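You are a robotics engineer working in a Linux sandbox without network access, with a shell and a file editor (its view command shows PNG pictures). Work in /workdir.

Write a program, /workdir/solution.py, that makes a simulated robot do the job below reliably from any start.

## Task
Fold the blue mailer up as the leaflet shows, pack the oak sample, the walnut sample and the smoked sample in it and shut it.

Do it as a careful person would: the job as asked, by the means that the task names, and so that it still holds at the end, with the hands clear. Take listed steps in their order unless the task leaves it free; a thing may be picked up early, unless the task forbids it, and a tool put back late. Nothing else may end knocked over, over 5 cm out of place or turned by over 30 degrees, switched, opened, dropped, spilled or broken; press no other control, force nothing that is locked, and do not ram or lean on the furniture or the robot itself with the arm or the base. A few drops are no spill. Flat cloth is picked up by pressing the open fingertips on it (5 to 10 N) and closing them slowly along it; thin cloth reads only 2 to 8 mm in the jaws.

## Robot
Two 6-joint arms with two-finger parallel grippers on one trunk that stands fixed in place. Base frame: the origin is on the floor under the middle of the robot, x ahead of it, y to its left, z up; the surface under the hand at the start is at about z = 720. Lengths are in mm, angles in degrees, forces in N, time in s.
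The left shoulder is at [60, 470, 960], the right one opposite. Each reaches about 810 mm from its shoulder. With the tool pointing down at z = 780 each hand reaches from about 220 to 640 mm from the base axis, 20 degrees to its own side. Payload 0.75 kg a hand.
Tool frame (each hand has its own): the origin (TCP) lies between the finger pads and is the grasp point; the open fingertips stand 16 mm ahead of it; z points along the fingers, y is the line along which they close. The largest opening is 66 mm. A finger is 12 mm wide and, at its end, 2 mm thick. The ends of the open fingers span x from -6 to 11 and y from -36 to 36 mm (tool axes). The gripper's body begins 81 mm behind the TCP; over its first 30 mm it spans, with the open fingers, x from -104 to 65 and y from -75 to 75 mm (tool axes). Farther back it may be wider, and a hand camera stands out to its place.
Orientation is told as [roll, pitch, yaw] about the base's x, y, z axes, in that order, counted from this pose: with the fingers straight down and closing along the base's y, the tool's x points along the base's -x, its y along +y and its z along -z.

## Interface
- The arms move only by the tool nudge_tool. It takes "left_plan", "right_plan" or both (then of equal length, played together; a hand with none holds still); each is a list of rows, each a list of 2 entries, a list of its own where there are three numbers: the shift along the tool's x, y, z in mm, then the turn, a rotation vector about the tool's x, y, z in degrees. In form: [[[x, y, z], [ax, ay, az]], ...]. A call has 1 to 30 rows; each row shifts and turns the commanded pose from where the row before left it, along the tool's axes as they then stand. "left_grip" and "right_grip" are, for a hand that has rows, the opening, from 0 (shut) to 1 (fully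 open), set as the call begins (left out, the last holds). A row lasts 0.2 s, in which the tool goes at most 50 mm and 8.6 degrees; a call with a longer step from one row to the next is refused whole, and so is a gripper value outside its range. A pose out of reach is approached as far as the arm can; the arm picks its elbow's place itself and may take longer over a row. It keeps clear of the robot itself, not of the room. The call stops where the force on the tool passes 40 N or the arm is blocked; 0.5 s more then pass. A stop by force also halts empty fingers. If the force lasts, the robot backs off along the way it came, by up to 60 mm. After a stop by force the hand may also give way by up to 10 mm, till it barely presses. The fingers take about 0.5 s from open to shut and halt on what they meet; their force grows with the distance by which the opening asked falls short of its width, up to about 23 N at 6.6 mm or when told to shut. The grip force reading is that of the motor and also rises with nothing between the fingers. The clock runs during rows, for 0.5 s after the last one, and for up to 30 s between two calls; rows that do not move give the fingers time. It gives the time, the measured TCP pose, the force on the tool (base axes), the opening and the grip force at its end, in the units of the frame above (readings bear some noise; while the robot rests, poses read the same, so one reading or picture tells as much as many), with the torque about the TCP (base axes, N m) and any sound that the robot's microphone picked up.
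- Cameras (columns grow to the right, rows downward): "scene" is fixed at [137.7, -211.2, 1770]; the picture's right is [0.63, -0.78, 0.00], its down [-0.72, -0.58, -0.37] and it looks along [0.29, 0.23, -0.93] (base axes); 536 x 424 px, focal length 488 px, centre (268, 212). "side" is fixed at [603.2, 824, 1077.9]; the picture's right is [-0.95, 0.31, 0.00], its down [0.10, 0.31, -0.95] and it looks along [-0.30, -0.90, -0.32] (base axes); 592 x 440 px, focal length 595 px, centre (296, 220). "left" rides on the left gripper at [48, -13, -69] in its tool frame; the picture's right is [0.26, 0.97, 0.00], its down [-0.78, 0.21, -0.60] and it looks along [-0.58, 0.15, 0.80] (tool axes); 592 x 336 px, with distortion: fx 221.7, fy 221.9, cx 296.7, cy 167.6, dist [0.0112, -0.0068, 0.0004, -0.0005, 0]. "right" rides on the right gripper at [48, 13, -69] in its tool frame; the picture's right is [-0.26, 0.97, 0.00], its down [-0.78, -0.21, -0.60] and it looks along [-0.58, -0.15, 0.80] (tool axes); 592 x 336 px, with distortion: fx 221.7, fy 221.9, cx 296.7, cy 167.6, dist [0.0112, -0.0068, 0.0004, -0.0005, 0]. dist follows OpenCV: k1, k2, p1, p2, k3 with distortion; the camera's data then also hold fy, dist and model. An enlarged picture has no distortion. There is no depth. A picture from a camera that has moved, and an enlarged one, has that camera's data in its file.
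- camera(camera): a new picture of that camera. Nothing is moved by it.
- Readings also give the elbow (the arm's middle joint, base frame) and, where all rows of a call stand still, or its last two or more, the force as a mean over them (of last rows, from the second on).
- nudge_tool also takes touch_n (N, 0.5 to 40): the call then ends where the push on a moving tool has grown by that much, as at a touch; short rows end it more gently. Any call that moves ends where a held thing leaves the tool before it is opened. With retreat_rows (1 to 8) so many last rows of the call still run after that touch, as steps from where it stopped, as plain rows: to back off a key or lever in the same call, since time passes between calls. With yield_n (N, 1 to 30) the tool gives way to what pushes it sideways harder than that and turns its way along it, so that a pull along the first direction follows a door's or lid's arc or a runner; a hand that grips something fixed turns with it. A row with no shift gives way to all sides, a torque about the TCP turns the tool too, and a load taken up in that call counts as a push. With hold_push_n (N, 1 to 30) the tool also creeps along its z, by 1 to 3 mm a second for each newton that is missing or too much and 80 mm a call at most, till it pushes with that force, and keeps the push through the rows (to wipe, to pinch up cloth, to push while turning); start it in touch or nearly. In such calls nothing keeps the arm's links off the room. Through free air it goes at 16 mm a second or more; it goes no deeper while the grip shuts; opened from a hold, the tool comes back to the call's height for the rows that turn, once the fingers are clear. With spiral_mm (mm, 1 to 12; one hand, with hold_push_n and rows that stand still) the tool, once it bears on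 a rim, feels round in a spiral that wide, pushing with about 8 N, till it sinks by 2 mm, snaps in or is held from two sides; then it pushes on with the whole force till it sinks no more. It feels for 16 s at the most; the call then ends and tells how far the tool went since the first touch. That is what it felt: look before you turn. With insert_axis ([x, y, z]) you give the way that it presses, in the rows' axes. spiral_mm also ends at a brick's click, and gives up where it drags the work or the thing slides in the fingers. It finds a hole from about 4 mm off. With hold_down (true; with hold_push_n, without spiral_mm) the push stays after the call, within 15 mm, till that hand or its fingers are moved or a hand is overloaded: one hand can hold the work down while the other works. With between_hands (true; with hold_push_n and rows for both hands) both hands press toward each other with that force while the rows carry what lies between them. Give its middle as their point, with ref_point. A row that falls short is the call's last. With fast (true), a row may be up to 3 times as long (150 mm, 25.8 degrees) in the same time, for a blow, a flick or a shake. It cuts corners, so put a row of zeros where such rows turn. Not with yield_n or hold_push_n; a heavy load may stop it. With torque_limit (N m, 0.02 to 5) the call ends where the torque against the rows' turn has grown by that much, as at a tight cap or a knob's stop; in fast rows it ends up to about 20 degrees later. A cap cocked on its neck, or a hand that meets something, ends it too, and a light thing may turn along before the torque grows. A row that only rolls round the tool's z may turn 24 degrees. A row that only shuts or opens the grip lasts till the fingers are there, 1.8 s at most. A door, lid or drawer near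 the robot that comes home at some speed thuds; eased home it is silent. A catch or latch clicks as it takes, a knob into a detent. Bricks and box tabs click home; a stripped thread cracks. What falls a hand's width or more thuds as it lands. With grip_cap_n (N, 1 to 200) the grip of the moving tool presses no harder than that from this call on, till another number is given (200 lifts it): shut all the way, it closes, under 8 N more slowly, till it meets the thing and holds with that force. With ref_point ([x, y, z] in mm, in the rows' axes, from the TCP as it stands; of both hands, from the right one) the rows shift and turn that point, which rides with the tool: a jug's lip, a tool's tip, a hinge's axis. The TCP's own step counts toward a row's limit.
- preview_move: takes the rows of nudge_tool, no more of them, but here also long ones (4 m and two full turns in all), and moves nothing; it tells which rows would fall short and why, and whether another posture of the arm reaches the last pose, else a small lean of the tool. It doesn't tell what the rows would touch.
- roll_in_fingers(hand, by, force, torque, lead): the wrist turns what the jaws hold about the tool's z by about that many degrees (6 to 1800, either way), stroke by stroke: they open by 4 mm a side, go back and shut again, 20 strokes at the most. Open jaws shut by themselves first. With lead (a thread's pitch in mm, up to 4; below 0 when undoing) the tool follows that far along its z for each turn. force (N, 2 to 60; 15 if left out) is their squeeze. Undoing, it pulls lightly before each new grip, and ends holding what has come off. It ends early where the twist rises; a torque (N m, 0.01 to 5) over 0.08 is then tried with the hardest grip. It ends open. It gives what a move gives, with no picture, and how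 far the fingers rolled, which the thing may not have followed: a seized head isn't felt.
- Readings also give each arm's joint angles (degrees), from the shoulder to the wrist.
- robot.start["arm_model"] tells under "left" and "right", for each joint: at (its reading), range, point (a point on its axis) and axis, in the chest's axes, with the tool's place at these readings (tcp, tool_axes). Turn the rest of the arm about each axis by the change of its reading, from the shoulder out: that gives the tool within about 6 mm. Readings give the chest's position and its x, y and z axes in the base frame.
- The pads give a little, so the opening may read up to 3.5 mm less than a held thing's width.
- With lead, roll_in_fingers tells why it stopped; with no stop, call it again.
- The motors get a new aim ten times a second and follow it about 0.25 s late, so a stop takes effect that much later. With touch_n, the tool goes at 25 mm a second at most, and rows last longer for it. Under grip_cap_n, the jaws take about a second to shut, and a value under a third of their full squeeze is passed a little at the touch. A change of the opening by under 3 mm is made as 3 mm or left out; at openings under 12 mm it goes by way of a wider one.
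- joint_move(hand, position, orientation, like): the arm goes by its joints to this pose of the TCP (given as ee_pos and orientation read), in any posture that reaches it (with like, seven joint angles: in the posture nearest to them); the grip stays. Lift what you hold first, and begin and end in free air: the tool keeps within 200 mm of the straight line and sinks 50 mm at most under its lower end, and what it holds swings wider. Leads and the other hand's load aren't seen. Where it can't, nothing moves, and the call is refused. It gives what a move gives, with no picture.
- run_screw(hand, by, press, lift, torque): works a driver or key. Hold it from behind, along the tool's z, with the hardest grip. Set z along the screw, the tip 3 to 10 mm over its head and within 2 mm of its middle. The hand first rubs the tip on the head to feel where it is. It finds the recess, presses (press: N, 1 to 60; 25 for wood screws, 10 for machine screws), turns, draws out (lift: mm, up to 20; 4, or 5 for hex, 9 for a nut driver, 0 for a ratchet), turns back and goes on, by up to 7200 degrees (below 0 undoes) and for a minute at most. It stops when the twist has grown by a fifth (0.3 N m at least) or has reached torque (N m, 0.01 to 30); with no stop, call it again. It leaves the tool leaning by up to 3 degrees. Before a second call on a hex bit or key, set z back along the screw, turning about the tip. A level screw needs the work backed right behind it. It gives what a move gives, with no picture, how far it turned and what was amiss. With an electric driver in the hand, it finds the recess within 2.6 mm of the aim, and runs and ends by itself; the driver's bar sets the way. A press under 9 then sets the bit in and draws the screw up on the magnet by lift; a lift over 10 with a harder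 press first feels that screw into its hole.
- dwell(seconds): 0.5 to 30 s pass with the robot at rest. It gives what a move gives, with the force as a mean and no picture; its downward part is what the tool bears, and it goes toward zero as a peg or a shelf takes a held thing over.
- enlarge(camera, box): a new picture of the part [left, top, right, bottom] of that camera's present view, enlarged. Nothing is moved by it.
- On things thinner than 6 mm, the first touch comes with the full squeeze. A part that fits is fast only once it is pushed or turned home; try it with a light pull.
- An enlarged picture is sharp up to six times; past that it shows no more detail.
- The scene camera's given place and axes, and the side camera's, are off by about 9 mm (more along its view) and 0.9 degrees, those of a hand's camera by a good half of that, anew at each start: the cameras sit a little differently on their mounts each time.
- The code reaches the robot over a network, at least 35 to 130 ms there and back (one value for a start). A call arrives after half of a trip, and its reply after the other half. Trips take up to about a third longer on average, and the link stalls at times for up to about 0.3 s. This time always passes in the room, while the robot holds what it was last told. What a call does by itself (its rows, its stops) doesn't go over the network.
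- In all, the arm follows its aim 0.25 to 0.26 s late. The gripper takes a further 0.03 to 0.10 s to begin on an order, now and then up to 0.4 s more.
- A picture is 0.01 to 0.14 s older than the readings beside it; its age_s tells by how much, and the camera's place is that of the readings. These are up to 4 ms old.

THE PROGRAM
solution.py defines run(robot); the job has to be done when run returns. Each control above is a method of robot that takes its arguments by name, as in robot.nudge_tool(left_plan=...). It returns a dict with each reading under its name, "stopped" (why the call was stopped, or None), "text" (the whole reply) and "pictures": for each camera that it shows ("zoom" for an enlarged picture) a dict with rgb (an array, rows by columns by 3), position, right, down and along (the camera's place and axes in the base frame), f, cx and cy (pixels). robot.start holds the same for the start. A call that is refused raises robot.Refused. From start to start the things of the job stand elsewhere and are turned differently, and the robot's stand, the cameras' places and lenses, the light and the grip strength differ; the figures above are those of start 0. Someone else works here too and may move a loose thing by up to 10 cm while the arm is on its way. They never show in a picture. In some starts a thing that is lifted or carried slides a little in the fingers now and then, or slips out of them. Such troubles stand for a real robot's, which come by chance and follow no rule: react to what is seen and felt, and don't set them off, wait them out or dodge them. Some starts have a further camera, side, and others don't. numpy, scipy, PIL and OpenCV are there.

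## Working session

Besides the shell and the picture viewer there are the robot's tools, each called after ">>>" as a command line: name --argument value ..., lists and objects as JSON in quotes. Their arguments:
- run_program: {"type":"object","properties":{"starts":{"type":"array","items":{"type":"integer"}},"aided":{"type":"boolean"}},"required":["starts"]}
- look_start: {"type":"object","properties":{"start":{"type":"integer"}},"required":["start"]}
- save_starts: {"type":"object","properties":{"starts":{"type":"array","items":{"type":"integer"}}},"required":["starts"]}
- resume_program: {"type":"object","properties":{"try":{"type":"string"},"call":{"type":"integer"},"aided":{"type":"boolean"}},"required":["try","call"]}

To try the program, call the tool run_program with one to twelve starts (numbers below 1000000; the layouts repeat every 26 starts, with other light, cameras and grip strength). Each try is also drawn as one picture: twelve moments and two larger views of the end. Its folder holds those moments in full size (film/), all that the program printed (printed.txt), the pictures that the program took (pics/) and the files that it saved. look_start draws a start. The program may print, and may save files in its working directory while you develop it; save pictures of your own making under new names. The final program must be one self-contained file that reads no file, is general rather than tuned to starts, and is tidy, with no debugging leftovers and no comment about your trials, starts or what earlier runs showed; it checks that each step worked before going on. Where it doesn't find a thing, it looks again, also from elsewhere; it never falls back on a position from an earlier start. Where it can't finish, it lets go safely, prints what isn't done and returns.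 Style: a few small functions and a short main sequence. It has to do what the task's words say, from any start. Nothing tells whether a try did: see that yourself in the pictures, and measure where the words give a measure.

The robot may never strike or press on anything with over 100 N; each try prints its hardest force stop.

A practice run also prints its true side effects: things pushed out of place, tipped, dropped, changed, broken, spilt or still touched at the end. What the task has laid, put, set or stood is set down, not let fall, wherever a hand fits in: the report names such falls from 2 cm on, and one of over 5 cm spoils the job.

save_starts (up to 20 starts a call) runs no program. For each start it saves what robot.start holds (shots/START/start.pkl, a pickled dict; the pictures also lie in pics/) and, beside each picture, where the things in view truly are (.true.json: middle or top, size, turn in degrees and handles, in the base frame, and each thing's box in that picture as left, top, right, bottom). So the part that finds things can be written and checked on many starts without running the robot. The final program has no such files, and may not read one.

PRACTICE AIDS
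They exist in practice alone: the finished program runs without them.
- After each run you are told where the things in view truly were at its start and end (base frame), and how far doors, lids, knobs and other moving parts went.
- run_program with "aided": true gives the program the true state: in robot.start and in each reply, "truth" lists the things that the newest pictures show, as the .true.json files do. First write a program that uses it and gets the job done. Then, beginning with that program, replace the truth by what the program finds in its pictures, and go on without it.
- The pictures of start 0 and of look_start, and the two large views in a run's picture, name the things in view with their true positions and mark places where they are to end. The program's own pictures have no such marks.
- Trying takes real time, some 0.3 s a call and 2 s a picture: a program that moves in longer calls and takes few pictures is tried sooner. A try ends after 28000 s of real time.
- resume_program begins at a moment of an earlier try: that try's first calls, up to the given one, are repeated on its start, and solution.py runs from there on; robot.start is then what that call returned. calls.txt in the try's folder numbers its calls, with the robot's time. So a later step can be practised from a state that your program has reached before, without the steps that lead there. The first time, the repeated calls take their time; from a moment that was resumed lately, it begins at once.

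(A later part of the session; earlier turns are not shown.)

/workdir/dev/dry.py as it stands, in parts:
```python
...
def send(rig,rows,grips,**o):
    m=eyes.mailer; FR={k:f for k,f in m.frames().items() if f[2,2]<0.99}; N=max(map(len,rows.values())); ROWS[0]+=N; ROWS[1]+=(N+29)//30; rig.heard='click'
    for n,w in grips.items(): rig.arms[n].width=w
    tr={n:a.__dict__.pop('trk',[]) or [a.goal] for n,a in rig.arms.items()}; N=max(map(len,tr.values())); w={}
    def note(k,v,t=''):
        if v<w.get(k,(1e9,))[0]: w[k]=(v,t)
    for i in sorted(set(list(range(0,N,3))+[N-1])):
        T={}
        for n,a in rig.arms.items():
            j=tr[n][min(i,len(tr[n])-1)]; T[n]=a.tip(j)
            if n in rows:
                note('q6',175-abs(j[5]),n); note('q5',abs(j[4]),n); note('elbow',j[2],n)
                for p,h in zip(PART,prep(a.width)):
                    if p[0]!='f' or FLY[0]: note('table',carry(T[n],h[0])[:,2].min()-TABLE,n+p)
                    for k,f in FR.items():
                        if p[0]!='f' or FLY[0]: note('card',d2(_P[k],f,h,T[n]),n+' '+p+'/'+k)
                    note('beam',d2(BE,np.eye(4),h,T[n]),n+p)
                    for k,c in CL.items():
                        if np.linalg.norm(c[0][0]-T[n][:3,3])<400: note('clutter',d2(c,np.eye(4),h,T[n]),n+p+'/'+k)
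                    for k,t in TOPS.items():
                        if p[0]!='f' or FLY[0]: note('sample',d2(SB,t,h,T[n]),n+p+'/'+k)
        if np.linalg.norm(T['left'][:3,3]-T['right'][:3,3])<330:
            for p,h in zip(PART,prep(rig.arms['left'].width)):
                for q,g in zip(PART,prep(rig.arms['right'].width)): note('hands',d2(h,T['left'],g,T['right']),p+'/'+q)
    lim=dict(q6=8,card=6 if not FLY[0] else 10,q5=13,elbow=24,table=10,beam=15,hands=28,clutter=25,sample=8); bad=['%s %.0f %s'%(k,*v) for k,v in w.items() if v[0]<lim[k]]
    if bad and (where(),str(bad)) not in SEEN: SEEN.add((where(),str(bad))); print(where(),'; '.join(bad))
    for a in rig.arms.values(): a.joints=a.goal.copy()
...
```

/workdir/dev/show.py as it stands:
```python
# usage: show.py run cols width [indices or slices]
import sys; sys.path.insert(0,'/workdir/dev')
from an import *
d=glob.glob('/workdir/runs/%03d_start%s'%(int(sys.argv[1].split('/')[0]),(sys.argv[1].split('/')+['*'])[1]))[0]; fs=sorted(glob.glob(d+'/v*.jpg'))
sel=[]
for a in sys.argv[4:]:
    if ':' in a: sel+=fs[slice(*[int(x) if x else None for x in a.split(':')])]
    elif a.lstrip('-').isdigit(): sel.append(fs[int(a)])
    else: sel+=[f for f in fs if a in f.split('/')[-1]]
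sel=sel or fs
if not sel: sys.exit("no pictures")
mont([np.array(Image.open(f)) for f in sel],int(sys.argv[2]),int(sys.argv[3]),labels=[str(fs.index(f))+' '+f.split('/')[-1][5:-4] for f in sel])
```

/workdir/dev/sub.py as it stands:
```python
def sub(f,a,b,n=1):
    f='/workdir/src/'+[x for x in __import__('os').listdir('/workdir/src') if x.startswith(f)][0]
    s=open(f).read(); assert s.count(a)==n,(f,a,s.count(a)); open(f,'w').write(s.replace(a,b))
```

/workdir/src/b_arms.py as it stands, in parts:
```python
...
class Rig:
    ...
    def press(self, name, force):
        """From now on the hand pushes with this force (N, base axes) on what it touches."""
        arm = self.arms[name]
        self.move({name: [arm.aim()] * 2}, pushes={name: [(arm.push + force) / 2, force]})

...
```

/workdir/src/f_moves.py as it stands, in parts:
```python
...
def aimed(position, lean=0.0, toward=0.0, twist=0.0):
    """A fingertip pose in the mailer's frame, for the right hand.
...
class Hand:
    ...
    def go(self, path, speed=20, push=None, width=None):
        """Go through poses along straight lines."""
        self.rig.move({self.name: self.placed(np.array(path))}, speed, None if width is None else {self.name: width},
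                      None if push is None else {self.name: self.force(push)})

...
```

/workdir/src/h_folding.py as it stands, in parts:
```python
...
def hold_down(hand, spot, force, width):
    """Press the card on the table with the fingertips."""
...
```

>>> run_program --starts '[27,33,55]' --aided true

```text
start 27: the program ran to its end; ended at 360 s after 170 calls; force stops 0; side effects: none; picture: runs/054_start27/film.png
truly, at the start (base frame, mm): blue mailer middle [321.0, -21.0, 721.0], turned -107.0 degrees; oak sample middle [636.0, 219.0, 728.0], turned 31.0 degrees; blue mailer inside top [325.0, -22.0, 723.0], turned -107.0 degrees; walnut sample middle [521.0, 218.0, 728.0], turned 79.0 degrees; smoked sample middle [570.0, -425.0, 728.0], turned 93.0 degrees; blue mailer right outer wall middle [287.0, -135.0, 721.0], turned to -0.0 degrees (shut 90.0, open 0.0); blue mailer right back ear middle [367.0, -147.0, 721.0], turned to 0.0 degrees (shut 90.0, open 0.0); blue mailer left inner wall middle [375.0, 157.0, 721.0], turned to -0.0 degrees (shut 90.0, open 0.0); blue mailer right wall top middle [277.0, -167.0, 721.0], turned to -0.0 degrees (shut 90.0, open 0.0); blue mailer left wall top middle [365.0, 126.0, 721.0], turned to -0.0 degrees (shut 90.0, open 0.0); blue mailer right inner wall middle [268.0, -199.0, 721.0], turned to -0.0 degrees (shut 90.0, open 0.0); blue mailer back wall middle [400.0, -44.0, 721.0], turned to -0.0 degrees (shut 90.0, open 0.0); blue mailer left outer wall middle [355.0, 93.0, 721.0], turned to -0.0 degrees (shut 90.0, open 0.0); blue mailer right front ear middle [213.0, -101.0, 721.0], turned to -0.0 degrees (shut 90.0, open 0.0); blue mailer right lid wing middle [448.0, -163.0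, 721.0], turned to 0.0 degrees (shut 90.0, open 0.0); blue mailer left front ear middle [275.0, 105.0, 721.0], turned to -0.0 degrees (shut 90.0, open 0.0)
truly, at the end (base frame, mm): blue mailer middle [399.0, -6.0, 721.0], turned -89.0 degrees; oak sample middle [636.0, 219.0, 728.0], turned 31.0 degrees; blue mailer inside top [403.0, -6.0, 723.0], turned -89.0 degrees; walnut sample middle [521.0, 218.0, 728.0], turned 79.0 degrees; smoked sample middle [570.0, -425.0, 728.0], turned 93.0 degrees; blue mailer left inner wall middle [397.0, 179.0, 722.0], turned to 0.2 degrees (shut 90.0, open 0.0); blue mailer right inner wall middle [402.0, -192.0, 722.0], turned to 0.2 degrees (shut 90.0, open 0.0); brass wing nut middle [348.0, 368.0, 730.0], turned -20.0 degrees; blue mailer left wall top middle [397.0, 146.0, 722.0], turned to -0.2 degrees (shut 90.0, open 0.0); blue mailer right wall top middle [401.0, -159.0, 722.0], turned to -0.2 degrees (shut 90.0, open 0.0); steel collar middle [423.0, 370.0, 725.0], turned 180.0 degrees; blue mailer right front ear middle [332.0, -115.0, 745.0], turned to 0.0 degrees (shut 90.0, open 0.0); blue mailer left front ear middle [330.0, 100.0, 745.0], turned to 0.0 degrees (shut 90.0, open 0.0); blue mailer left outer wall middle [398.0, 113.0, 722.0], turned to 0.5 degrees (shut 90.0, open 0.0); blue mailer right outer wall middle [401.0, -125.0, 722.0], turned to 0.1 degrees (shut 90.0, open 0.0); blue mailer left back ear middle [472.0, 102.0, 740.0], turned to 0.0 degrees (shut 90.0, open 0.0)
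truly, parts that move: blue mailer right outer wall turns from 90 (shut) to 0 (open) degrees: -0 at the start, -0.1 to 0.1 on the way, 0.1 at the end; blue mailer right back ear turns from 90 (shut) to 0 (open) degrees: 0 at the start, 0 to 0.1 on the way, 0 at the end; blue mailer left inner wall turns from 90 (shut) to 0 (open) degrees: -0 at the start, -0 to 0.3 on the way, 0.2 at the end; blue mailer right wall top turns from 90 (shut) to 0 (open) degrees: -0 at the start, -0.3 to 0.4 on the way, -0.2 at the end; blue mailer left wall top turns from 90 (shut) to 0 (open) degrees: -0 at the start, -0.2 to 0.4 on the way, -0.2 at the end; blue mailer right inner wall turns from 90 (shut) to 0 (open) degrees: -0 at the start, -0 to 0.4 on the way, 0.2 at the end; blue mailer back wall turns from 90 (shut) to 0 (open) degrees: -0 at the start, -0 to 84.2 on the way, 39 at the end; blue mailer left outer wall turns from 90 (shut) to 0 (open) degrees: -0 at the start, -0 to 0.9 on the way, 0.5 at the end
The mailer is folded, packed and shut.

start 33: the program ran to its end; ended at 357 s after 166 calls; force stops 0; side effects: none; picture: runs/054_start33/film.png
truly, at the start (base frame, mm): blue mailer middle [350.0, -101.0, 721.0], turned -97.0 degrees; oak sample middle [438.0, 324.0, 728.0], turned -170.0 degrees; blue mailer inside top [354.0, -102.0, 723.0], turned -97.0 degrees; walnut sample middle [485.0, 185.0, 728.0], turned -5.0 degrees; smoked sample middle [451.0, -335.0, 728.0], turned 119.0 degrees; blue mailer right back ear middle [417.0, -218.0, 721.0], turned to 0.0 degrees (shut 90.0, open 0.0); blue mailer right lid wing middle [499.0, -220.0, 721.0], turned to 0.0 degrees (shut 90.0, open 0.0); blue mailer right outer wall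 middle [335.0, -219.0, 721.0], turned to -0.0 degrees (shut 90.0, open 0.0); blue mailer right wall top middle [331.0, -253.0, 721.0], turned to -0.0 degrees (shut 90.0, open 0.0); blue mailer back wall middle [432.0, -112.0, 721.0], turned to -0.0 degrees (shut 90.0, open 0.0); blue mailer right inner wall middle [327.0, -286.0, 721.0], turned to -0.0 degrees (shut 90.0, open 0.0); blue mailer lid middle [511.0, -122.0, 721.0], turned to -0.0 degrees (shut 90.0, open 0.0); blue mailer left inner wall middle [374.0, 83.0, 721.0], turned to -0.0 degrees (shut 90.0, open 0.0); blue mailer left wall top middle [369.0, 50.0, 721.0], turned to -0.0 degrees (shut 90.0, open 0.0); blue mailer tuck flap middle [587.0, -131.0, 721.0], turned to -0.0 degrees (shut 90.0, open 0.0); blue mailer right front ear middle [257.0, -198.0, 721.0], turned to -0.0 degrees (shut 90.0, open 0.0)
truly, at the end (base frame, mm): blue mailer middle [403.0, -11.0, 721.0], turned -87.0 degrees; oak sample middle [438.0, 324.0, 728.0], turned -170.0 degrees; blue mailer inside top [407.0, -10.0, 723.0], turned -87.0 degrees; walnut sample middle [487.0, 185.0, 728.0], turned -5.0 degrees; smoked sample middle [451.0, -335.0, 728.0], turned 119.0 degrees; blue mailer left inner wall middle [392.0, 175.0, 723.0], turned to 0.1 degrees (shut 90.0, open 0.0); blue mailer right inner wall middle [413.0, -196.0, 722.0], turned to 0.1 degrees (shut 90.0, open 0.0); blue mailer left wall top middle [394.0, 142.0, 722.0], turned to -0.2 degrees (shut 90.0, open 0.0); blue mailer right wall top middle [411.0, -163.0, 722.0], turned to -0.2 degrees (shut 90.0, open 0.0); blue mailer right front ear middle [340.0, -122.0, 745.0], turned to 0.1 degrees (shut 90.0, open 0.0); blue mailer left front ear middle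 [328.0, 93.0, 745.0], turned to 0.2 degrees (shut 90.0, open 0.0); blue mailer left outer wall middle [396.0, 108.0, 722.0], turned to 0.6 degrees (shut 90.0, open 0.0); blue mailer right outer wall middle [410.0, -129.0, 722.0], turned to 0.2 degrees (shut 90.0, open 0.0); brass wing nut middle [348.0, 418.0, 730.0], turned -20.0 degrees; blue mailer left back ear middle [471.0, 101.0, 740.0], turned to 0.1 degrees (shut 90.0, open 0.0); steel collar middle [423.0, 420.0, 725.0], turned 180.0 degrees
truly, parts that move: blue mailer right back ear turns from 90 (shut) to 0 (open) degrees: 0 at the start, 0 to 0 on the way, 0 at the end; blue mailer right lid wing turns from 90 (shut) to 0 (open) degrees: 0 at the start, 0 to 16.3 on the way, 4.6 at the end; blue mailer right outer wall turns from 90 (shut) to 0 (open) degrees: -0 at the start, -0 to 0.3 on the way, 0.2 at the end; blue mailer right wall top turns from 90 (shut) to 0 (open) degrees: -0 at the start, -0.2 to -0 on the way, -0.2 at the end; blue mailer back wall turns from 90 (shut) to 0 (open) degrees: -0 at the start, -0 to 82.4 on the way, 38.3 at the end; blue mailer right inner wall turns from 90 (shut) to 0 (open) degrees: -0 at the start, -0 to 0.2 on the way, 0.1 at the end; blue mailer lid turns from 90 (shut) to 0 (open) degrees: -0 at the start, -1.5 to 9.3 on the way, -0 at the end; blue mailer left inner wall turns from 90 (shut) to 0 (open) degrees: -0 at the start, -0 to 0.2 on the way, 0.1 at the end
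The mailer is folded, packed and shut.

start 55: the program ran to its end; ended at 418 s after 193 calls; force stops 1, the hardest at 40 N; side effects: none; picture: runs/054_start55/film.png
truly, at the start (base frame, mm): blue mailer middle [357.0, 131.0, 721.0], turned -128.0 degrees; oak sample middle [558.0, 467.0, 728.0], turned 158.0 degrees; blue mailer inside top [360.0, 128.0, 723.0], turned -128.0 degrees; walnut sample middle [538.0, 367.0, 728.0], turned 111.0 degrees; smoked sample middle [438.0, -160.0, 728.0], turned -4.0 degrees; blue mailer left inner wall middle [472.0, 276.0, 721.0], turned to -0.0 degrees (shut 90.0, open 0.0); blue mailer left front ear middle [360.0, 265.0, 721.0], turned to -0.0 degrees (shut 90.0, open 0.0); blue mailer left wall top middle [452.0, 251.0, 721.0], turned to -0.0 degrees (shut 90.0, open 0.0); blue mailer left outer wall middle [431.0, 224.0, 721.0], turned to -0.0 degrees (shut 90.0, open 0.0); steel collar middle [423.0, 570.0, 725.0], turned 180.0 degrees; brass wing nut middle [348.0, 568.0, 730.0], turned -20.0 degrees; six-sided core middle [508.0, 635.0, 798.0], turned -90.0 degrees; blue mailer right wall top middle [263.0, 10.0, 721.0], turned to -0.0 degrees (shut 90.0, open 0.0); blue mailer right outer wall middle [284.0, 37.0, 721.0], turned to -0.0 degrees (shut 90.0, open 0.0); blue mailer right inner wall middle [242.0, -15.0, 721.0], turned to -0.0 degrees (shut 90.0, open 0.0); blue mailer right back ear middle [354.0, -4.0, 721.0], turned to 0.0 degrees (shut 90.0, open 0.0)
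truly, at the end (base frame, mm): blue mailer middle [398.0, -4.0, 721.0], turned -88.0 degrees; oak sample middle [558.0, 467.0, 728.0], turned 158.0 degrees; blue mailer inside top [402.0, -4.0, 723.0], turned -88.0 degrees; walnut sample middle [538.0, 367.0, 728.0], turned 111.0 degrees; smoked sample middle [501.0, -177.0, 728.0], turned -26.0 degrees; blue mailer left inner wall middle [391.0, 181.0, 722.0], turned to -0.0 degrees (shut 90.0, open 0.0); blue mailer right inner wall middle [406.0, -190.0, 722.0], turned to 0.0 degrees (shut 90.0, open 0.0); blue mailer left wall top middle [392.0, 148.0, 722.0], turned to -0.1 degrees (shut 90.0, open 0.0); blue mailer right wall top middle [405.0, -157.0, 722.0], turned to -0.1 degrees (shut 90.0, open 0.0); blue mailer right front ear middle [334.0, -115.0, 745.0], turned to 0.2 degrees (shut 90.0, open 0.0); blue mailer left front ear middle [325.0, 100.0, 745.0], turned to 0.7 degrees (shut 90.0, open 0.0); blue mailer left outer wall middle [393.0, 114.0, 722.0], turned to 0.5 degrees (shut 90.0, open 0.0); blue mailer right outer wall middle [403.0, -123.0, 722.0], turned to 0.3 degrees (shut 90.0, open 0.0); blue mailer left back ear middle [468.0, 106.0, 740.0], turned to 0.1 degrees (shut 90.0, open 0.0); blue mailer right back ear middle [477.0, -109.0, 740.0], turned to 0.7 degrees (shut 90.0, open 0.0); blue mailer left lid wing middle [532.0, 100.0, 791.0], turned to 0.0 degrees (shut 90.0, open 0.0)
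truly, parts that move: blue mailer left inner wall turns from 90 (shut) to 0 (open) degrees: -0 at the start, -0 to 0.2 on the way, -0 at the end; blue mailer left front ear turns from 90 (shut) to 0 (open) degrees: -0 at the start, -0 to 0.7 on the way, 0.7 at the end; blue mailer left wall top turns from 90 (shut) to 0 (open) degrees: -0 at the start, -0.2 to 0.4 on the way, -0.1 at the end; blue mailer left outer wall turns from 90 (shut) to 0 (open) degrees: -0 at the start, -0 to 0.9 on the way, 0.5 at the end; blue mailer right wall top turns from 90 (shut) to 0 (open) degrees: -0 at the start, -0.2 to 0.4 on the way, -0.1 at the end; blue mailer right outer wall turns from 90 (shut) to 0 (open) degrees: -0 at the start, -0 to 0.6 on the way, 0.3 at the end; blue mailer right inner wall turns from 90 (shut) to 0 (open) degrees: -0 at the start, -0 to 0.2 on the way, 0 at the end; blue mailer right back ear turns from 90 (shut) to 0 (open) degrees: 0 at the start, 0 to 0.8 on the way, 0.7 at the end
lift front: stopped in row 5 (left hand): the force on the tool passed its limit at 40 N (the readings are from after the stop); the commanded pose is now the measured one
The mailer is folded, packed and shut.
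```

```bash
cd /workdir; for s in 27 33 55; do echo "--- $s"; grep -E "hold_down|catch_edge|lift_front|attempt" runs/054_start$s/all.txt | tail -n +$( [ $s = 55 ] && echo 20 || echo 20) | cut -c1-200 | sed 's/ w[0-9.]*//g' | head -$( [ $s = 55 ] && echo 42 || echo 22); done
```

```text
--- 27
#135 t301 hold_down:1313 | L* at[-10,26,13] err[-0.3,0.2,-1.7] push[0,0,0] F[-1,-1,-4] | R  at[264,-40,159] err[-0.0,-1.8,-1.1] push[0,0,0] F[-4,6,-2]
#136 t301 hold_down:1313 | L* at[-12,23,13] err[-1.6,-2.9,-1.7] push[0,0,0] F[8,8,-6] | R  at[264,-40,159] err[0.1,-1.8,-1.1] push[0,0,0] F[-4,5,-2]
#137 t302 hold_down:1313 | L* at[-13,23,12] err[-2.6,-3.2,-2.3] push[0,0,0] F[-4,-6,4] | R  at[264,-40,159] err[0.1,-1.9,-1.1] push[0,0,0] F[-3,5,-2]
#138 t303 hold_down:1313 | L* at[-10,26,14] err[0.1,0.2,-0.3] push[0,0,0] F[-6,-6,5] | R  at[264,-40,159] err[0.2,-1.9,-1.1] push[0,0,0] F[-3,4,-2]
#139 t304 hold_down:1314 | L* at[-9,28,8] err[0.7,1.8,2.1] push[0,0,0] F[-6,-7,8] | R  at[264,-40,159] err[0.3,-2.0,-1.1] push[0,0,0] F[-3,4,-2]
#140 t305 hold_down:1315 | L* at[-9,28,7] err[0.9,1.9,1.4] push[0,0,-16] F[-7,-5,27] | R  at[264,-40,159] err[0.3,-1.9,-1.3] push[0,0,0] F[-3,4,-2]
#143 t312 catch_edge:1412 | L  at[-10,27,7] err[1.2,2.2,1.4] push[0,0,-16] F[-4,-5,29] | R* at[23,-87,77] err[0.2,1.1,-1.5] push[0,0,0] F[7,-4,2]
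#144 t314 catch_edge:1413 | L  at[-10,27,7] err[1.2,2.2,1.4] push[0,0,-16] F[-5,-5,28] | R* at[22,-87,12] err[-0.8,0.7,-2.9] push[0,0,0] F[7,-4,4]
#145 t315 catch_edge:1414 | L  at[-10,27,7] err[1.2,2.2,1.4] push[0,0,-16] F[-6,-5,28] | R* at[22,-87,12] err[-0.7,0.6,-3.5] push[0,0,0] F[-8,4,-6]
#146 t316 catch_edge:1414 | L  at[-10,27,7] err[1.2,2.2,1.4] push[0,0,-16] F[-5,-5,28] | R* at[22,-89,14] err[-0.1,-1.1,-0.7] push[0,0,0] F[-5,4,-6]
#147 t316 catch_edge:1414 | L  at[-10,27,7] err[1.2,2.2,1.4] push[0,0,-16] F[-5,-4,28] | R* at[23,-88,17] err[0.2,-0.5,1.6] push[0,0,0] F[1,-2,-6]
#148 t317 catch_edge:1414 | L  at[-10,27,7] err[1.2,2.2,1.4] push[0,0,-16] F[-5,-4,28] | R* at[22,-87,16] err[-0.8,0.9,0.5] push[0,0,0] F[5,-4,4]
#149 t318 catch_edge:1414 | L  at[-10,27,7] err[1.2,2.2,1.4] push[0,0,-16] F[-4,-5,27] | R* at[23,-88,13] err[-0.0,0.2,-1.7] push[0,0,0] F[7,-5,4]
#150 t319 catch_edge:1415 | L  at[-10,27,7] err[1.2,2.3,1.4] push[0,0,-16] F[-4,-4,28] | R* at[21,-85,10] err[-2.0,2.4,1.9] push[0,0,0] F[5,-4,8]
#151 t320 catch_edge:1416 | L  at[-10,27,7] err[1.2,2.3,1.4] push[0,0,-16] F[-3,-5,27] | R* at[20,-85,10] err[-2.7,2.8,2.2] push[0,0,-4] F[5,-4,11]
#152 t322 catch_edge:1418 | L  at[-10,28,7] err[1.2,2.6,1.4] push[0,0,-16] F[-3,-4,27] | R* at[22,-78,10] err[-0.7,2.4,-0.7] push[0,8,-2] F[8,-14,7]
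#157 t329 catch_edge:1426 | L  at[-10,30,7] err[0.9,4.4,1.4] push[0,0,-16] F[-3,-4,25] | R* at[22,-91,13] err[-0.1,3.4,0.5] push[0,0,0] F[-2,2,2]
#158 t331 catch_edge:1427 | L  at[-10,30,7] err[0.9,4.4,1.4] push[0,0,-16] F[-3,-3,26] | R* at[22,-77,11] err[-0.6,-1.0,-1.4] push[0,0,0] F[7,-6,4]
#160 t339 lift_front:1457 | L  at[-10,30,7] err[0.9,4.8,1.2] push[0,0,-16] F[-1,-2,25] | R  at[33,-10,57] err[-4.9,-2.1,1.8] push[0,3,-1] F[2,-8,4]
#162 t343 lift_front:1459 | L  at[-10,30,7] err[0.9,4.7,1.3] push[0,0,-16] F[-2,-2,25] | R* at[64,-58,113] err[0.2,-0.1,-2.0] push[0,0,0] F[-7,5,-5]
--- 33
#132 t299 hold_down:1311 | L* at[-9,24,91] err[1.1,-2.2,-4.0] push[0,0,0] F[-6,-8,3] | R  at[260,-40,160] err[3.9,-1.7,-0.2] push[0,0,0] F[-3,5,-3]
#133 t300 hold_down:1312 | L* at[-9,22,11] err[1.2,-3.8,-3.4] push[0,0,0] F[-6,-8,5] | R  at[260,-40,160] err[4.0,-1.8,-0.2] push[0,0,0] F[-2,5,-2]
#134 t301 hold_down:1313 | L* at[-8,24,12] err[2.2,-1.8,-2.6] push[0,0,0] F[3,2,-6] | R  at[260,-40,160] err[4.1,-1.9,-0.2] push[0,0,0] F[-2,5,-2]
#135 t302 hold_down:1313 | L* at[-9,26,14] err[1.0,-0.0,-0.6] push[0,0,0] F[7,7,-8] | R  at[260,-40,160] err[4.1,-1.9,-0.2] push[0,0,0] F[-3,3,-2]
#136 t303 hold_down:1314 | L* at[-8,28,8] err[2.1,1.6,2.0] push[0,0,0] F[-5,-6,6] | R  at[260,-40,160] err[4.2,-2.0,-0.1] push[0,0,0] F[-3,4,-2]
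#137 t304 hold_down:1315 | L* at[-8,28,7] err[2.2,2.2,1.1] push[0,0,-16] F[0,-2,25] | R  at[261,-40,160] err[4.3,-2.0,-0.1] push[0,0,0] F[-2,4,-2]
#140 t311 catch_edge:1412 | L  at[-9,27,7] err[2.2,2.0,1.1] push[0,0,-16] F[0,-4,25] | R* at[26,-88,74] err[3.0,0.1,-4.0] push[0,0,0] F[7,-4,2]
#141 t312 catch_edge:1413 | L  at[-9,27,7] err[2.2,2.0,1.1] push[0,0,-16] F[0,-3,25] | R* at[24,-89,13] err[1.4,-1.4,-2.6] push[0,0,0] F[6,-4,4]
#142 t313 catch_edge:1414 | L  at[-9,27,7] err[2.2,2.0,1.1] push[0,0,-16] F[0,-3,25] | R* at[23,-85,14] err[0.9,2.4,-1.5] push[0,0,0] F[-3,1,-6]
#143 t314 catch_edge:1414 | L  at[-9,27,7] err[2.2,2.0,1.1] push[0,0,-16] F[0,-2,25] | R* at[25,-87,13] err[2.6,0.5,-2.1] push[0,0,0] F[-5,5,-6]
#144 t315 catch_edge:1414 | L  at[-9,27,7] err[2.2,2.0,1.1] push[0,0,-16] F[1,-3,25] | R* at[24,-88,14] err[1.8,-0.4,-1.5] push[0,0,0] F[-1,1,-4]
#145 t316 catch_edge:1414 | L  at[-9,27,7] err[2.2,2.0,1.1] push[0,0,-16] F[1,-3,25] | R* at[22,-87,15] err[-0.2,0.7,0.2] push[0,0,0] F[-2,0,-6]
#146 t317 catch_edge:1415 | L  at[-9,27,7] err[2.0,2.1,1.0] push[0,0,-16] F[0,-2,24] | R* at[23,-86,9] err[0.1,1.3,1.1] push[0,0,0] F[6,-5,8]
#147 t318 catch_edge:1416 | L  at[-9,27,7] err[2.1,2.2,1.1] push[0,0,-16] F[1,-2,24] | R* at[22,-87,9] err[-0.2,1.1,1.1] push[0,0,-4] F[8,-2,13]
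#148 t320 catch_edge:1418 | L  at[-9,27,6] err[2.1,2.3,1.0] push[0,0,-16] F[0,-2,24] | R* at[23,-81,9] err[0.7,-0.4,0.1] push[0,8,-2] F[8,-16,9]
#153 t327 catch_edge:1426 | L  at[-12,31,7] err[-0.3,6.6,1.2] push[0,0,-16] F[1,-1,24] | R* at[27,-92,10] err[4.8,2.7,-1.5] push[0,0,0] F[3,-2,7]
#154 t328 catch_edge:1427 | L  at[-12,31,7] err[-0.3,6.6,1.1] push[0,0,-16] F[0,0,24] | R* at[23,-86,9] err[0.4,-9.9,-1.7] push[0,0,0] F[10,-10,10]
#156 t337 lift_front:1457 | L  at[-12,31,7] err[-0.4,6.8,1.1] push[0,0,-16] F[1,0,25] | R  at[36,-10,55] err[-2.0,-0.7,-0.4] push[0,3,-1] F[3,-9,5]
#158 t340 lift_front:1459 | L  at[-12,31,7] err[-0.5,6.7,1.2] push[0,0,-16] F[1,1,24] | R* at[66,-60,112] err[1.9,-0.7,-1.4] push[0,0,0] F[-5,5,-5]
--- 55
#139 t325 hold_down:1311 | L* at[-12,25,92] err[-1.8,-0.8,-3.3] push[0,0,0] F[-7,-8,3] | R  at[261,-33,163] err[1.3,-3.3,3.2] push[0,0,0] F[-2,5,-2]
#140 t326 hold_down:1312 | L* at[-11,24,11] err[-0.9,-1.8,-3.6] push[0,0,0] F[-6,-7,3] | R  at[261,-33,163] err[1.4,-3.4,3.2] push[0,0,0] F[-3,4,-2]
#141 t327 hold_down:1313 | L* at[-10,28,11] err[0.2,1.7,-3.2] push[0,0,0] F[6,7,-6] | R  at[261,-33,163] err[1.4,-3.4,3.2] push[0,0,0] F[-3,3,-2]
#142 t327 hold_down:1313 | L* at[-11,26,11] err[-0.5,-0.4,-3.2] push[0,0,0] F[9,8,-6] | R  at[261,-34,163] err[1.5,-3.5,3.2] push[0,0,0] F[-3,5,-2]
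#143 t328 hold_down:1313 | L* at[-10,25,14] err[-0.3,-0.7,-0.3] push[0,0,0] F[0,-1,-5] | R  at[261,-34,163] err[1.6,-3.5,3.2] push[0,0,0] F[-2,4,-2]
#144 t330 hold_down:1314 | L* at[-11,28,8] err[-1.0,2.1,2.2] push[0,0,0] F[-5,-8,7] | R  at[261,-34,163] err[1.7,-3.6,3.2] push[0,0,0] F[-3,4,-2]
#145 t331 hold_down:1315 | L* at[-11,28,7] err[-0.6,2.5,1.2] push[0,0,-16] F[1,-2,22] | R  at[262,-34,163] err[1.8,-3.6,3.2] push[0,0,0] F[-2,4,-2]
#148 t339 catch_edge:1412 | L  at[-11,28,7] err[-0.6,2.3,1.2] push[0,0,-16] F[-1,-2,23] | R* at[22,-86,80] err[-0.1,1.4,2.0] push[0,0,0] F[7,-3,2]
#149 t340 catch_edge:1413 | L  at[-11,28,7] err[-0.6,2.3,1.2] push[0,0,-16] F[0,-2,22] | R* at[22,-87,18] err[-0.2,1.0,2.8] push[0,0,0] F[6,-4,4]
#150 t341 catch_edge:1414 | L  at[-11,28,7] err[-0.6,2.3,1.2] push[0,0,-16] F[0,-3,23] | R* at[21,-87,16] err[-1.4,0.8,0.9] push[0,0,0] F[-1,2,4]
#151 t342 catch_edge:1414 | L  at[-11,28,7] err[-0.6,2.3,1.2] push[0,0,-16] F[0,-2,22] | R* at[23,-88,14] err[0.5,-0.3,-0.9] push[0,0,0] F[-1,2,2]
#152 t343 catch_edge:1415 | L  at[-11,28,7] err[-0.7,2.3,1.1] push[0,0,-16] F[0,-1,22] | R* at[22,-89,11] err[-0.1,-1.2,2.5] push[0,0,0] F[7,-4,7]
#153 t344 catch_edge:1416 | L  at[-11,28,7] err[-0.7,2.4,1.1] push[0,0,-16] F[0,-1,23] | R* at[22,-89,10] err[-0.3,-1.3,2.4] push[0,0,-4] F[9,-5,13]
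#154 t346 catch_edge:1418 | L  at[-12,29,6] err[-1.6,3.3,1.0] push[0,0,-16] F[1,-1,22] | R* at[26,-79,10] err[3.0,2.2,-0.3] push[0,8,-2] F[8,-15,6]
#157 t349 attempt:1026 | L* at[-14,31,7] err[-3.3,5.4,1.3] push[0,0,-16] F[7,9,18] | R  at[24,-75,23] err[0.3,0.4,-0.2] push[0,0,0] F[4,-1,3]
#166 t369 catch_edge:1412 | L  at[-12,27,7] err[-3.6,4.7,1.4] push[0,0,-16] F[3,6,20] | R* at[28,-89,72] err[2.4,-1.7,-6.6] push[0,0,0] F[7,-3,3]
#167 t370 catch_edge:1413 | L  at[-12,27,7] err[-3.7,4.7,1.4] push[0,0,-16] F[3,6,20] | R* at[27,-90,11] err[1.3,-2.3,-4.4] push[0,0,0] F[8,-5,10]
#168 t371 catch_edge:1414 | L  at[-12,27,7] err[-3.7,4.6,1.4] push[0,0,-16] F[4,6,20] | R* at[25,-88,12] err[-0.2,-0.6,-3.2] push[0,0,0] F[1,-1,-4]
#169 t372 catch_edge:1414 | L  at[-12,27,7] err[-3.7,4.6,1.4] push[0,0,-16] F[3,6,20] | R* at[25,-86,15] err[-0.9,1.5,-0.2] push[0,0,0] F[-2,-1,-5]
#170 t373 catch_edge:1414 | L  at[-12,27,7] err[-3.7,4.6,1.4] push[0,0,-16] F[3,5,19] | R* at[28,-88,13] err[2.4,-0.1,-1.7] push[0,0,0] F[-5,5,-6]
#171 t374 catch_edge:1414 | L  at[-12,27,7] err[-3.7,4.6,1.4] push[0,0,-16] F[3,6,20] | R* at[26,-90,15] err[0.0,-2.3,-0.6] push[0,0,0] F[0,-1,-5]
#172 t375 catch_edge:1414 | L  at[-12,27,7] err[-3.7,4.5,1.4] push[0,0,-16] F[4,5,20] | R* at[24,-90,15] err[-1.3,-2.3,0.2] push[0,0,0] F[-2,0,-4]
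#173 t376 catch_edge:1415 | L  at[-12,27,7] err[-3.8,4.6,1.3] push[0,0,-16] F[4,6,19] | R* at[24,-87,10] err[-1.1,0.4,2.2] push[0,0,0] F[11,-7,16]
#174 t377 catch_edge:1416 | L  at[-12,27,7] err[-3.9,4.6,1.3] push[0,0,-16] F[5,6,19] | R* at[24,-87,10] err[-1.5,0.3,2.3] push[0,0,-4] F[10,-5,19]
#175 t380 catch_edge:1418 | L  at[-12,27,7] err[-3.9,4.5,1.3] push[0,0,-16] F[3,5,19] | R* at[24,-81,11] err[-1.8,-0.5,0.1] push[0,9,-2] F[9,-16,9]
#180 t387 catch_edge:1426 | L  at[-14,29,7] err[-5.8,7.1,1.3] push[0,0,-16] F[3,6,20] | R* at[29,-95,11] err[3.5,0.2,-1.7] push[0,0,0] F[4,1,15]
#181 t388 catch_edge:1427 | L  at[-14,29,7] err[-5.9,7.2,1.2] push[0,0,-16] F[3,5,19] | R* at[26,-93,10] err[0.9,-17.5,-2.4] push[0,0,0] F[20,-17,24]
#183 t397 lift_front:1457 | L  at[-14,29,7] err[-5.9,6.9,1.3] push[0,0,-16] F[1,6,20] | R  at[39,-12,52] err[-2.3,-4.1,-3.5] push[0,3,-1] F[3,-9,4]
#185 t400 lift_front:1459 | L  at[-14,29,7] err[-5.9,6.8,1.3] push[0,0,-16] F[1,5,21] | R* at[70,-60,109] err[2.7,-2.2,-5.7] push[0,0,0] F[-6,5,-6]
```

```bash
cd /workdir; grep -E "^#15[2-7] " runs/054_start27/all.txt | sed 's/ w[0-9.]*//g'; echo; grep -E "^#1(48|49|5[0-4]) " runs/054_start33/all.txt | sed 's/ w[0-9.]*//g'; echo; grep -E "^#1(5[4-9]|60|7[5-9]|8[0-4]) " runs/054_start55/all.txt | sed 's/ w[0-9.]*//g'; grep -h snap runs/054_start*/log.txt; python3 dev/show.py 54/55 3 500 catch
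```

```text
#152 t322 catch_edge:1418 | L  at[-10,28,7] err[1.2,2.6,1.4] push[0,0,-16] F[-3,-4,27] | R* at[22,-78,10] err[-0.7,2.4,-0.7] push[0,8,-2] F[8,-14,7]
#153 t325 f2:1958 | L  at[-10,29,7] err[0.9,4.4,1.3] push[0,0,-16] F[-3,-4,24] | R* at[23,-67,42] err[1.0,-1.2,-7.8] push[0,8,-2] F[1,-11,-5]
#155 t327 f2:1958 | L  at[-10,29,7] err[0.9,4.4,1.3] push[0,0,-16] F[-3,-4,25] | R* at[20,-76,26] err[-2.1,2.6,-0.2] push[0,0,0] F[-2,1,4]
#157 t329 catch_edge:1426 | L  at[-10,30,7] err[0.9,4.4,1.4] push[0,0,-16] F[-3,-4,25] | R* at[22,-91,13] err[-0.1,3.4,0.5] push[0,0,0] F[-2,2,2]

#148 t320 catch_edge:1418 | L  at[-9,27,6] err[2.1,2.3,1.0] push[0,0,-16] F[0,-2,24] | R* at[23,-81,9] err[0.7,-0.4,0.1] push[0,8,-2] F[8,-16,9]
#149 t323 f2:1958 | L  at[-12,31,7] err[-0.1,6.5,1.2] push[0,0,-16] F[0,0,23] | R* at[27,-64,43] err[4.8,2.6,-5.3] push[0,8,-2] F[0,-10,-6]
#151 t325 f2:1958 | L  at[-12,31,7] err[-0.1,6.6,1.2] push[0,0,-16] F[1,-1,24] | R* at[26,-76,23] err[3.5,2.6,-2.5] push[0,0,0] F[-1,2,3]
#153 t327 catch_edge:1426 | L  at[-12,31,7] err[-0.3,6.6,1.2] push[0,0,-16] F[1,-1,24] | R* at[27,-92,10] err[4.8,2.7,-1.5] push[0,0,0] F[3,-2,7]
#154 t328 catch_edge:1427 | L  at[-12,31,7] err[-0.3,6.6,1.1] push[0,0,-16] F[0,0,24] | R* at[23,-86,9] err[0.4,-9.9,-1.7] push[0,0,0] F[10,-10,10]

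#154 t346 catch_edge:1418 | L  at[-12,29,6] err[-1.6,3.3,1.0] push[0,0,-16] F[1,-1,22] | R* at[26,-79,10] err[3.0,2.2,-0.3] push[0,8,-2] F[8,-15,6]
#155 t348 f2:1958 | L  at[-14,31,7] err[-3.3,5.3,1.6] push[0,0,-16] F[0,0,1] | R* at[24,-75,23] err[1.3,-9.5,-26.3] push[0,8,-2] F[-1,-1,2]
#157 t349 attempt:1026 | L* at[-14,31,7] err[-3.3,5.4,1.3] push[0,0,-16] F[7,9,18] | R  at[24,-75,23] err[0.3,0.4,-0.2] push[0,0,0] F[4,-1,3]
#158 t350ithdraw:996 | L  at[-14,31,7] err[-3.4,5.4,1.3] push[0,0,-16] F[5,10,18] | R* at[24,-75,23] err[0.3,0.4,-0.2] push[0,0,0] F[1,-1,3]
#159 t351ithdraw:997 | L  at[-14,31,7] err[-3.3,5.3,1.3] push[0,0,-16] F[6,10,19] | R* at[23,-74,24] err[-0.9,1.8,0.3] push[0,0,0] F[-1,2,2]
#160 t352 back_off:986 | L  at[-14,31,7] err[-3.3,5.3,1.3] push[0,0,-16] F[5,8,18] | R* at[23,-74,23] err[-0.8,1.7,0.1] push[0,0,0] F[-2,1,2]
#175 t380 catch_edge:1418 | L  at[-12,27,7] err[-3.9,4.5,1.3] push[0,0,-16] F[3,5,19] | R* at[24,-81,11] err[-1.8,-0.5,0.1] push[0,9,-2] F[9,-16,9]
#176 t383 f2:1958 | L  at[-14,29,7] err[-5.6,7.1,1.3] push[0,0,-16] F[4,6,20] | R* at[26,-65,45] err[0.6,0.4,-4.5] push[0,9,-3] F[-1,-12,-4]
#178 t384 f2:1958 | L  at[-14,29,7] err[-5.7,7.1,1.3] push[0,0,-16] F[2,5,20] | R* at[29,-79,20] err[3.9,-0.4,-6.3] push[0,0,0] F[0,2,3]
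#180 t387 catch_edge:1426 | L  at[-14,29,7] err[-5.8,7.1,1.3] push[0,0,-16] F[3,6,20] | R* at[29,-95,11] err[3.5,0.2,-1.7] push[0,0,0] F[4,1,15]
#181 t388 catch_edge:1427 | L  at[-14,29,7] err[-5.9,7.2,1.2] push[0,0,-16] F[3,5,19] | R* at[26,-93,10] err[0.9,-17.5,-2.4] push[0,0,0] F[20,-17,24]
#182 t391 f2:1958 | L  at[-14,29,7] err[-5.8,7.0,1.3] push[0,0,-16] F[1,5,20] | R* at[39,-13,52] err[-2.3,-5.5,-3.4] push[0,3,-1] F[4,-11,6]
#183 t397 lift_front:1457 | L  at[-14,29,7] err[-5.9,6.9,1.3] push[0,0,-16] F[1,6,20] | R  at[39,-12,52] err[-2.3,-4.1,-3.5] push[0,3,-1] F[3,-9,4]
#184 t399 f2:1958 | L  at[-14,29,7] err[-5.9,6.8,1.3] push[0,0,-16] F[1,5,22] | R* at[40,-55,40] err[3.3,-0.8,-4.2] push[0,0,0] F[7,-4,4]
#154 snap catch_edge_1424 T(398,-6,-90.0 tilt 0) bw=39 fw=32
#156 snap catch_edge_1425 T(398,-6,-90.0 tilt 0) bw=39 fw=11
#150 snap catch_edge_1424 T(402,-10,-87.0 tilt 0) bw=38 fw=34
#152 snap catch_edge_1425 T(403,-10,-87.0 tilt 0) bw=38 fw=12
#156 snap catch_edge_1424 T(396,-5,-90.0 tilt 0) bw=39
#177 snap catch_edge_1424 T(400,-4,-88.0 tilt 0) bw=39 fw=34
#179 snap catch_edge_1425 T(400,-4,-88.0 tilt 0) bw=39 fw=10
```

View /workdir/dev/a.png

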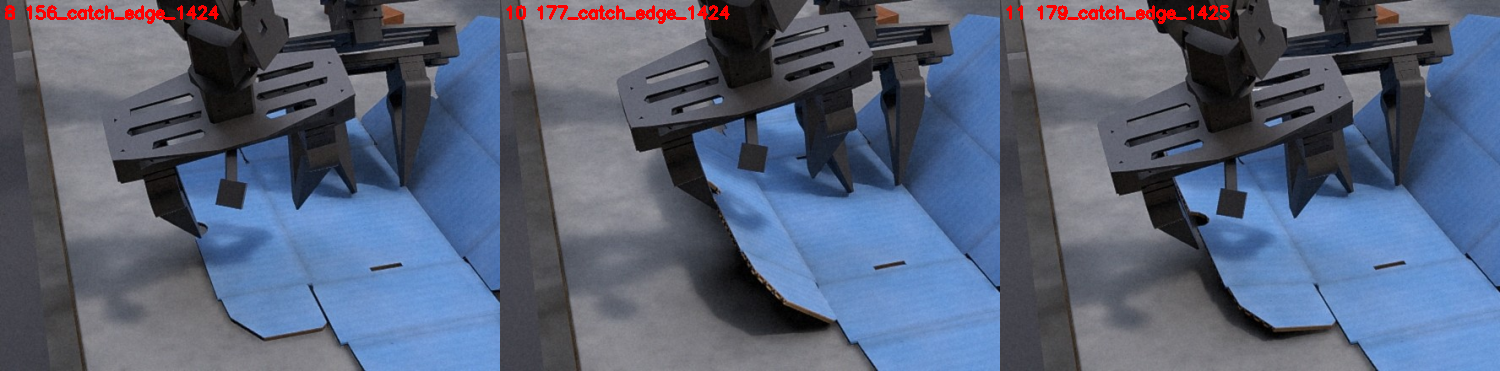

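```bash
cd /workdir; cat > dev/s1.py <<'E'
import sys; sys.path.insert(0,'/workdir/dev')
from sub import sub
sub('h','''hold_down(left, aimed((10, 26, 5.5), 36), 16, 36)''','''hold_down(left, aimed((-8, 26, 5.5), 40), (0, -4, -16), 36)''')
sub('h','''hold_down(left, aimed((0, -20, 5), 30), 12, 60)''','''hold_down(left, aimed((0, -20, 5), 30), (0, 0, -12), 60)''')
sub('h','''hold_down(left, aimed((185, 0, 5), 30), 14, 60)''','''hold_down(left, aimed((185, 0, 5), 30), (0, 0, -14), 60)''',2)
sub('h','''def hold_down(hand, spot, force, width):''','''def hold_down(hand, spot, push, width):''')
sub('h','''    hand.go(spot, 3)
    hand.press((0, 0, -force))''','''    hand.go(spot, 3)
    hand.press((0, 0, push[2]))
    hand.press(push)''')
sub('h','''(28 + 3 * failures, -112.8), -90, 0, 24, 8 + failures % 2, 3.5)''','''(22, -112.8), -90, 0, 24, 9 + failures % 3, 3.5)''')
sub('h','''edge + (1.5 * deeper, 5 + deeper, -1)''','''edge + (3.5 * deeper, 5 + deeper, -1)''')
E
python3 dev/s1.py; sed -i 's/hands=28/hands=40/' dev/dry.py; python3 dev/dry.py 1 2 4; cat dev/lay.py | head -20
```

```text
== 2 raising the back wall 10s 2
raise_back>lift_back[hand.sweep(under, 1, 92, 10, arc_push(1, 1] hands 22 D405/f+
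raise_back>lift_back[hand.sweep(under, 92, 35)] hands 23 D405/f+
== 3 raising the front wall 95s 32
lift_front>catch_edge[hand.fly(at(edge + 7 * outward + (0, 0, 70] hands 21 D405/f-
lift_front>catch_edge[hand.go(at(edge + 7 * outward + (0, 0, 7))] hands 25 f-/f-
lift_front>catch_edge[hand.go(at(edge + 7 * outward), 3)] hands 25 f-/f-
lift_front>catch_edge[hand.press((0, 0, -4))] hands 25 f-/f-
lift_front>catch_edge[hand.go(at(edge), 1, (0, 0, -2) - push * o] hands 21 f-/f-
lift_front>catch_edge[hand.sweep(partial(at, edge), 0, top, 4, g] hands 12 D405/rail
lift_front>catch_edge[hand.sweep(partial(at, edge), top, 15, 5, ] hands 15 D405/rail
lift_front>catch_edge[hand.go([at(edge + 14 * outward, 15), at(e] hands 25 f-/f-
lift_front>catch_edge[hand.go(at(edge - 5 * outward + (0, 0, 1.8] hands 20 f-/f-
raise_front>lift_front[hand.sweep(under, 2, 105, 10, arc_push(-1,] hands 23 f-/f-
raise_front>lift_front[hand.sweep(under, 105, 45)] hands 27 D405/D405
raise_front>lift_front[hand.go(shift(under(45), 30, -4, 70))] hands 31 D405/f-
== 4 creasing them 171s 62
crease_walls>crease_back[hand.sweep(low, 132, top, 0.8, push, 6)] card 5 right rail/right wing
end 302s 110
import sys,json,glob,pickle; sys.path.insert(0,'/workdir/dev')
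import numpy as np
src=''.join(open(f).read() for f in sorted(glob.glob('/workdir/src/*.py'))); exec(src)
def truth(k):
    T={}
    for f in glob.glob('/workdir/shots/%d/**/*.true.json'%k,recursive=True):
        d=json.load(open(f)); d=d if isinstance(d,list) else d.get('things',d)
        for t in d: T[t['name']]=t
    return T
if __name__=='__main__':
  for k in range(26):
    st=pickle.load(open('/workdir/shots/%d/start.pkl'%k,'rb')); T=truth(k); m=T['blue mailer']; out='%2d M(%3d,%4d,%4d) ch%s'%(k,*m['centre'][:2],m['yaw'],np.round(st['chest position']).astype(int))
    for s in('oak','walnut','smoked'):
        t=T.get(s+' sample')
        if not t: out+=' %s ?'%s; continue
        n='left' if t['centre'][1]>0 else 'right'; a=Arm(n,st); r=[]
        for yaw in(t['yaw']-90,t['yaw']+90):
            ok=''
            for tilt in(18,30):
                P=flat_pose(*t['centre'][:2],yaw)@for_hand(n,aimed((0,0,5),tilt,-90,90)); best=None
```

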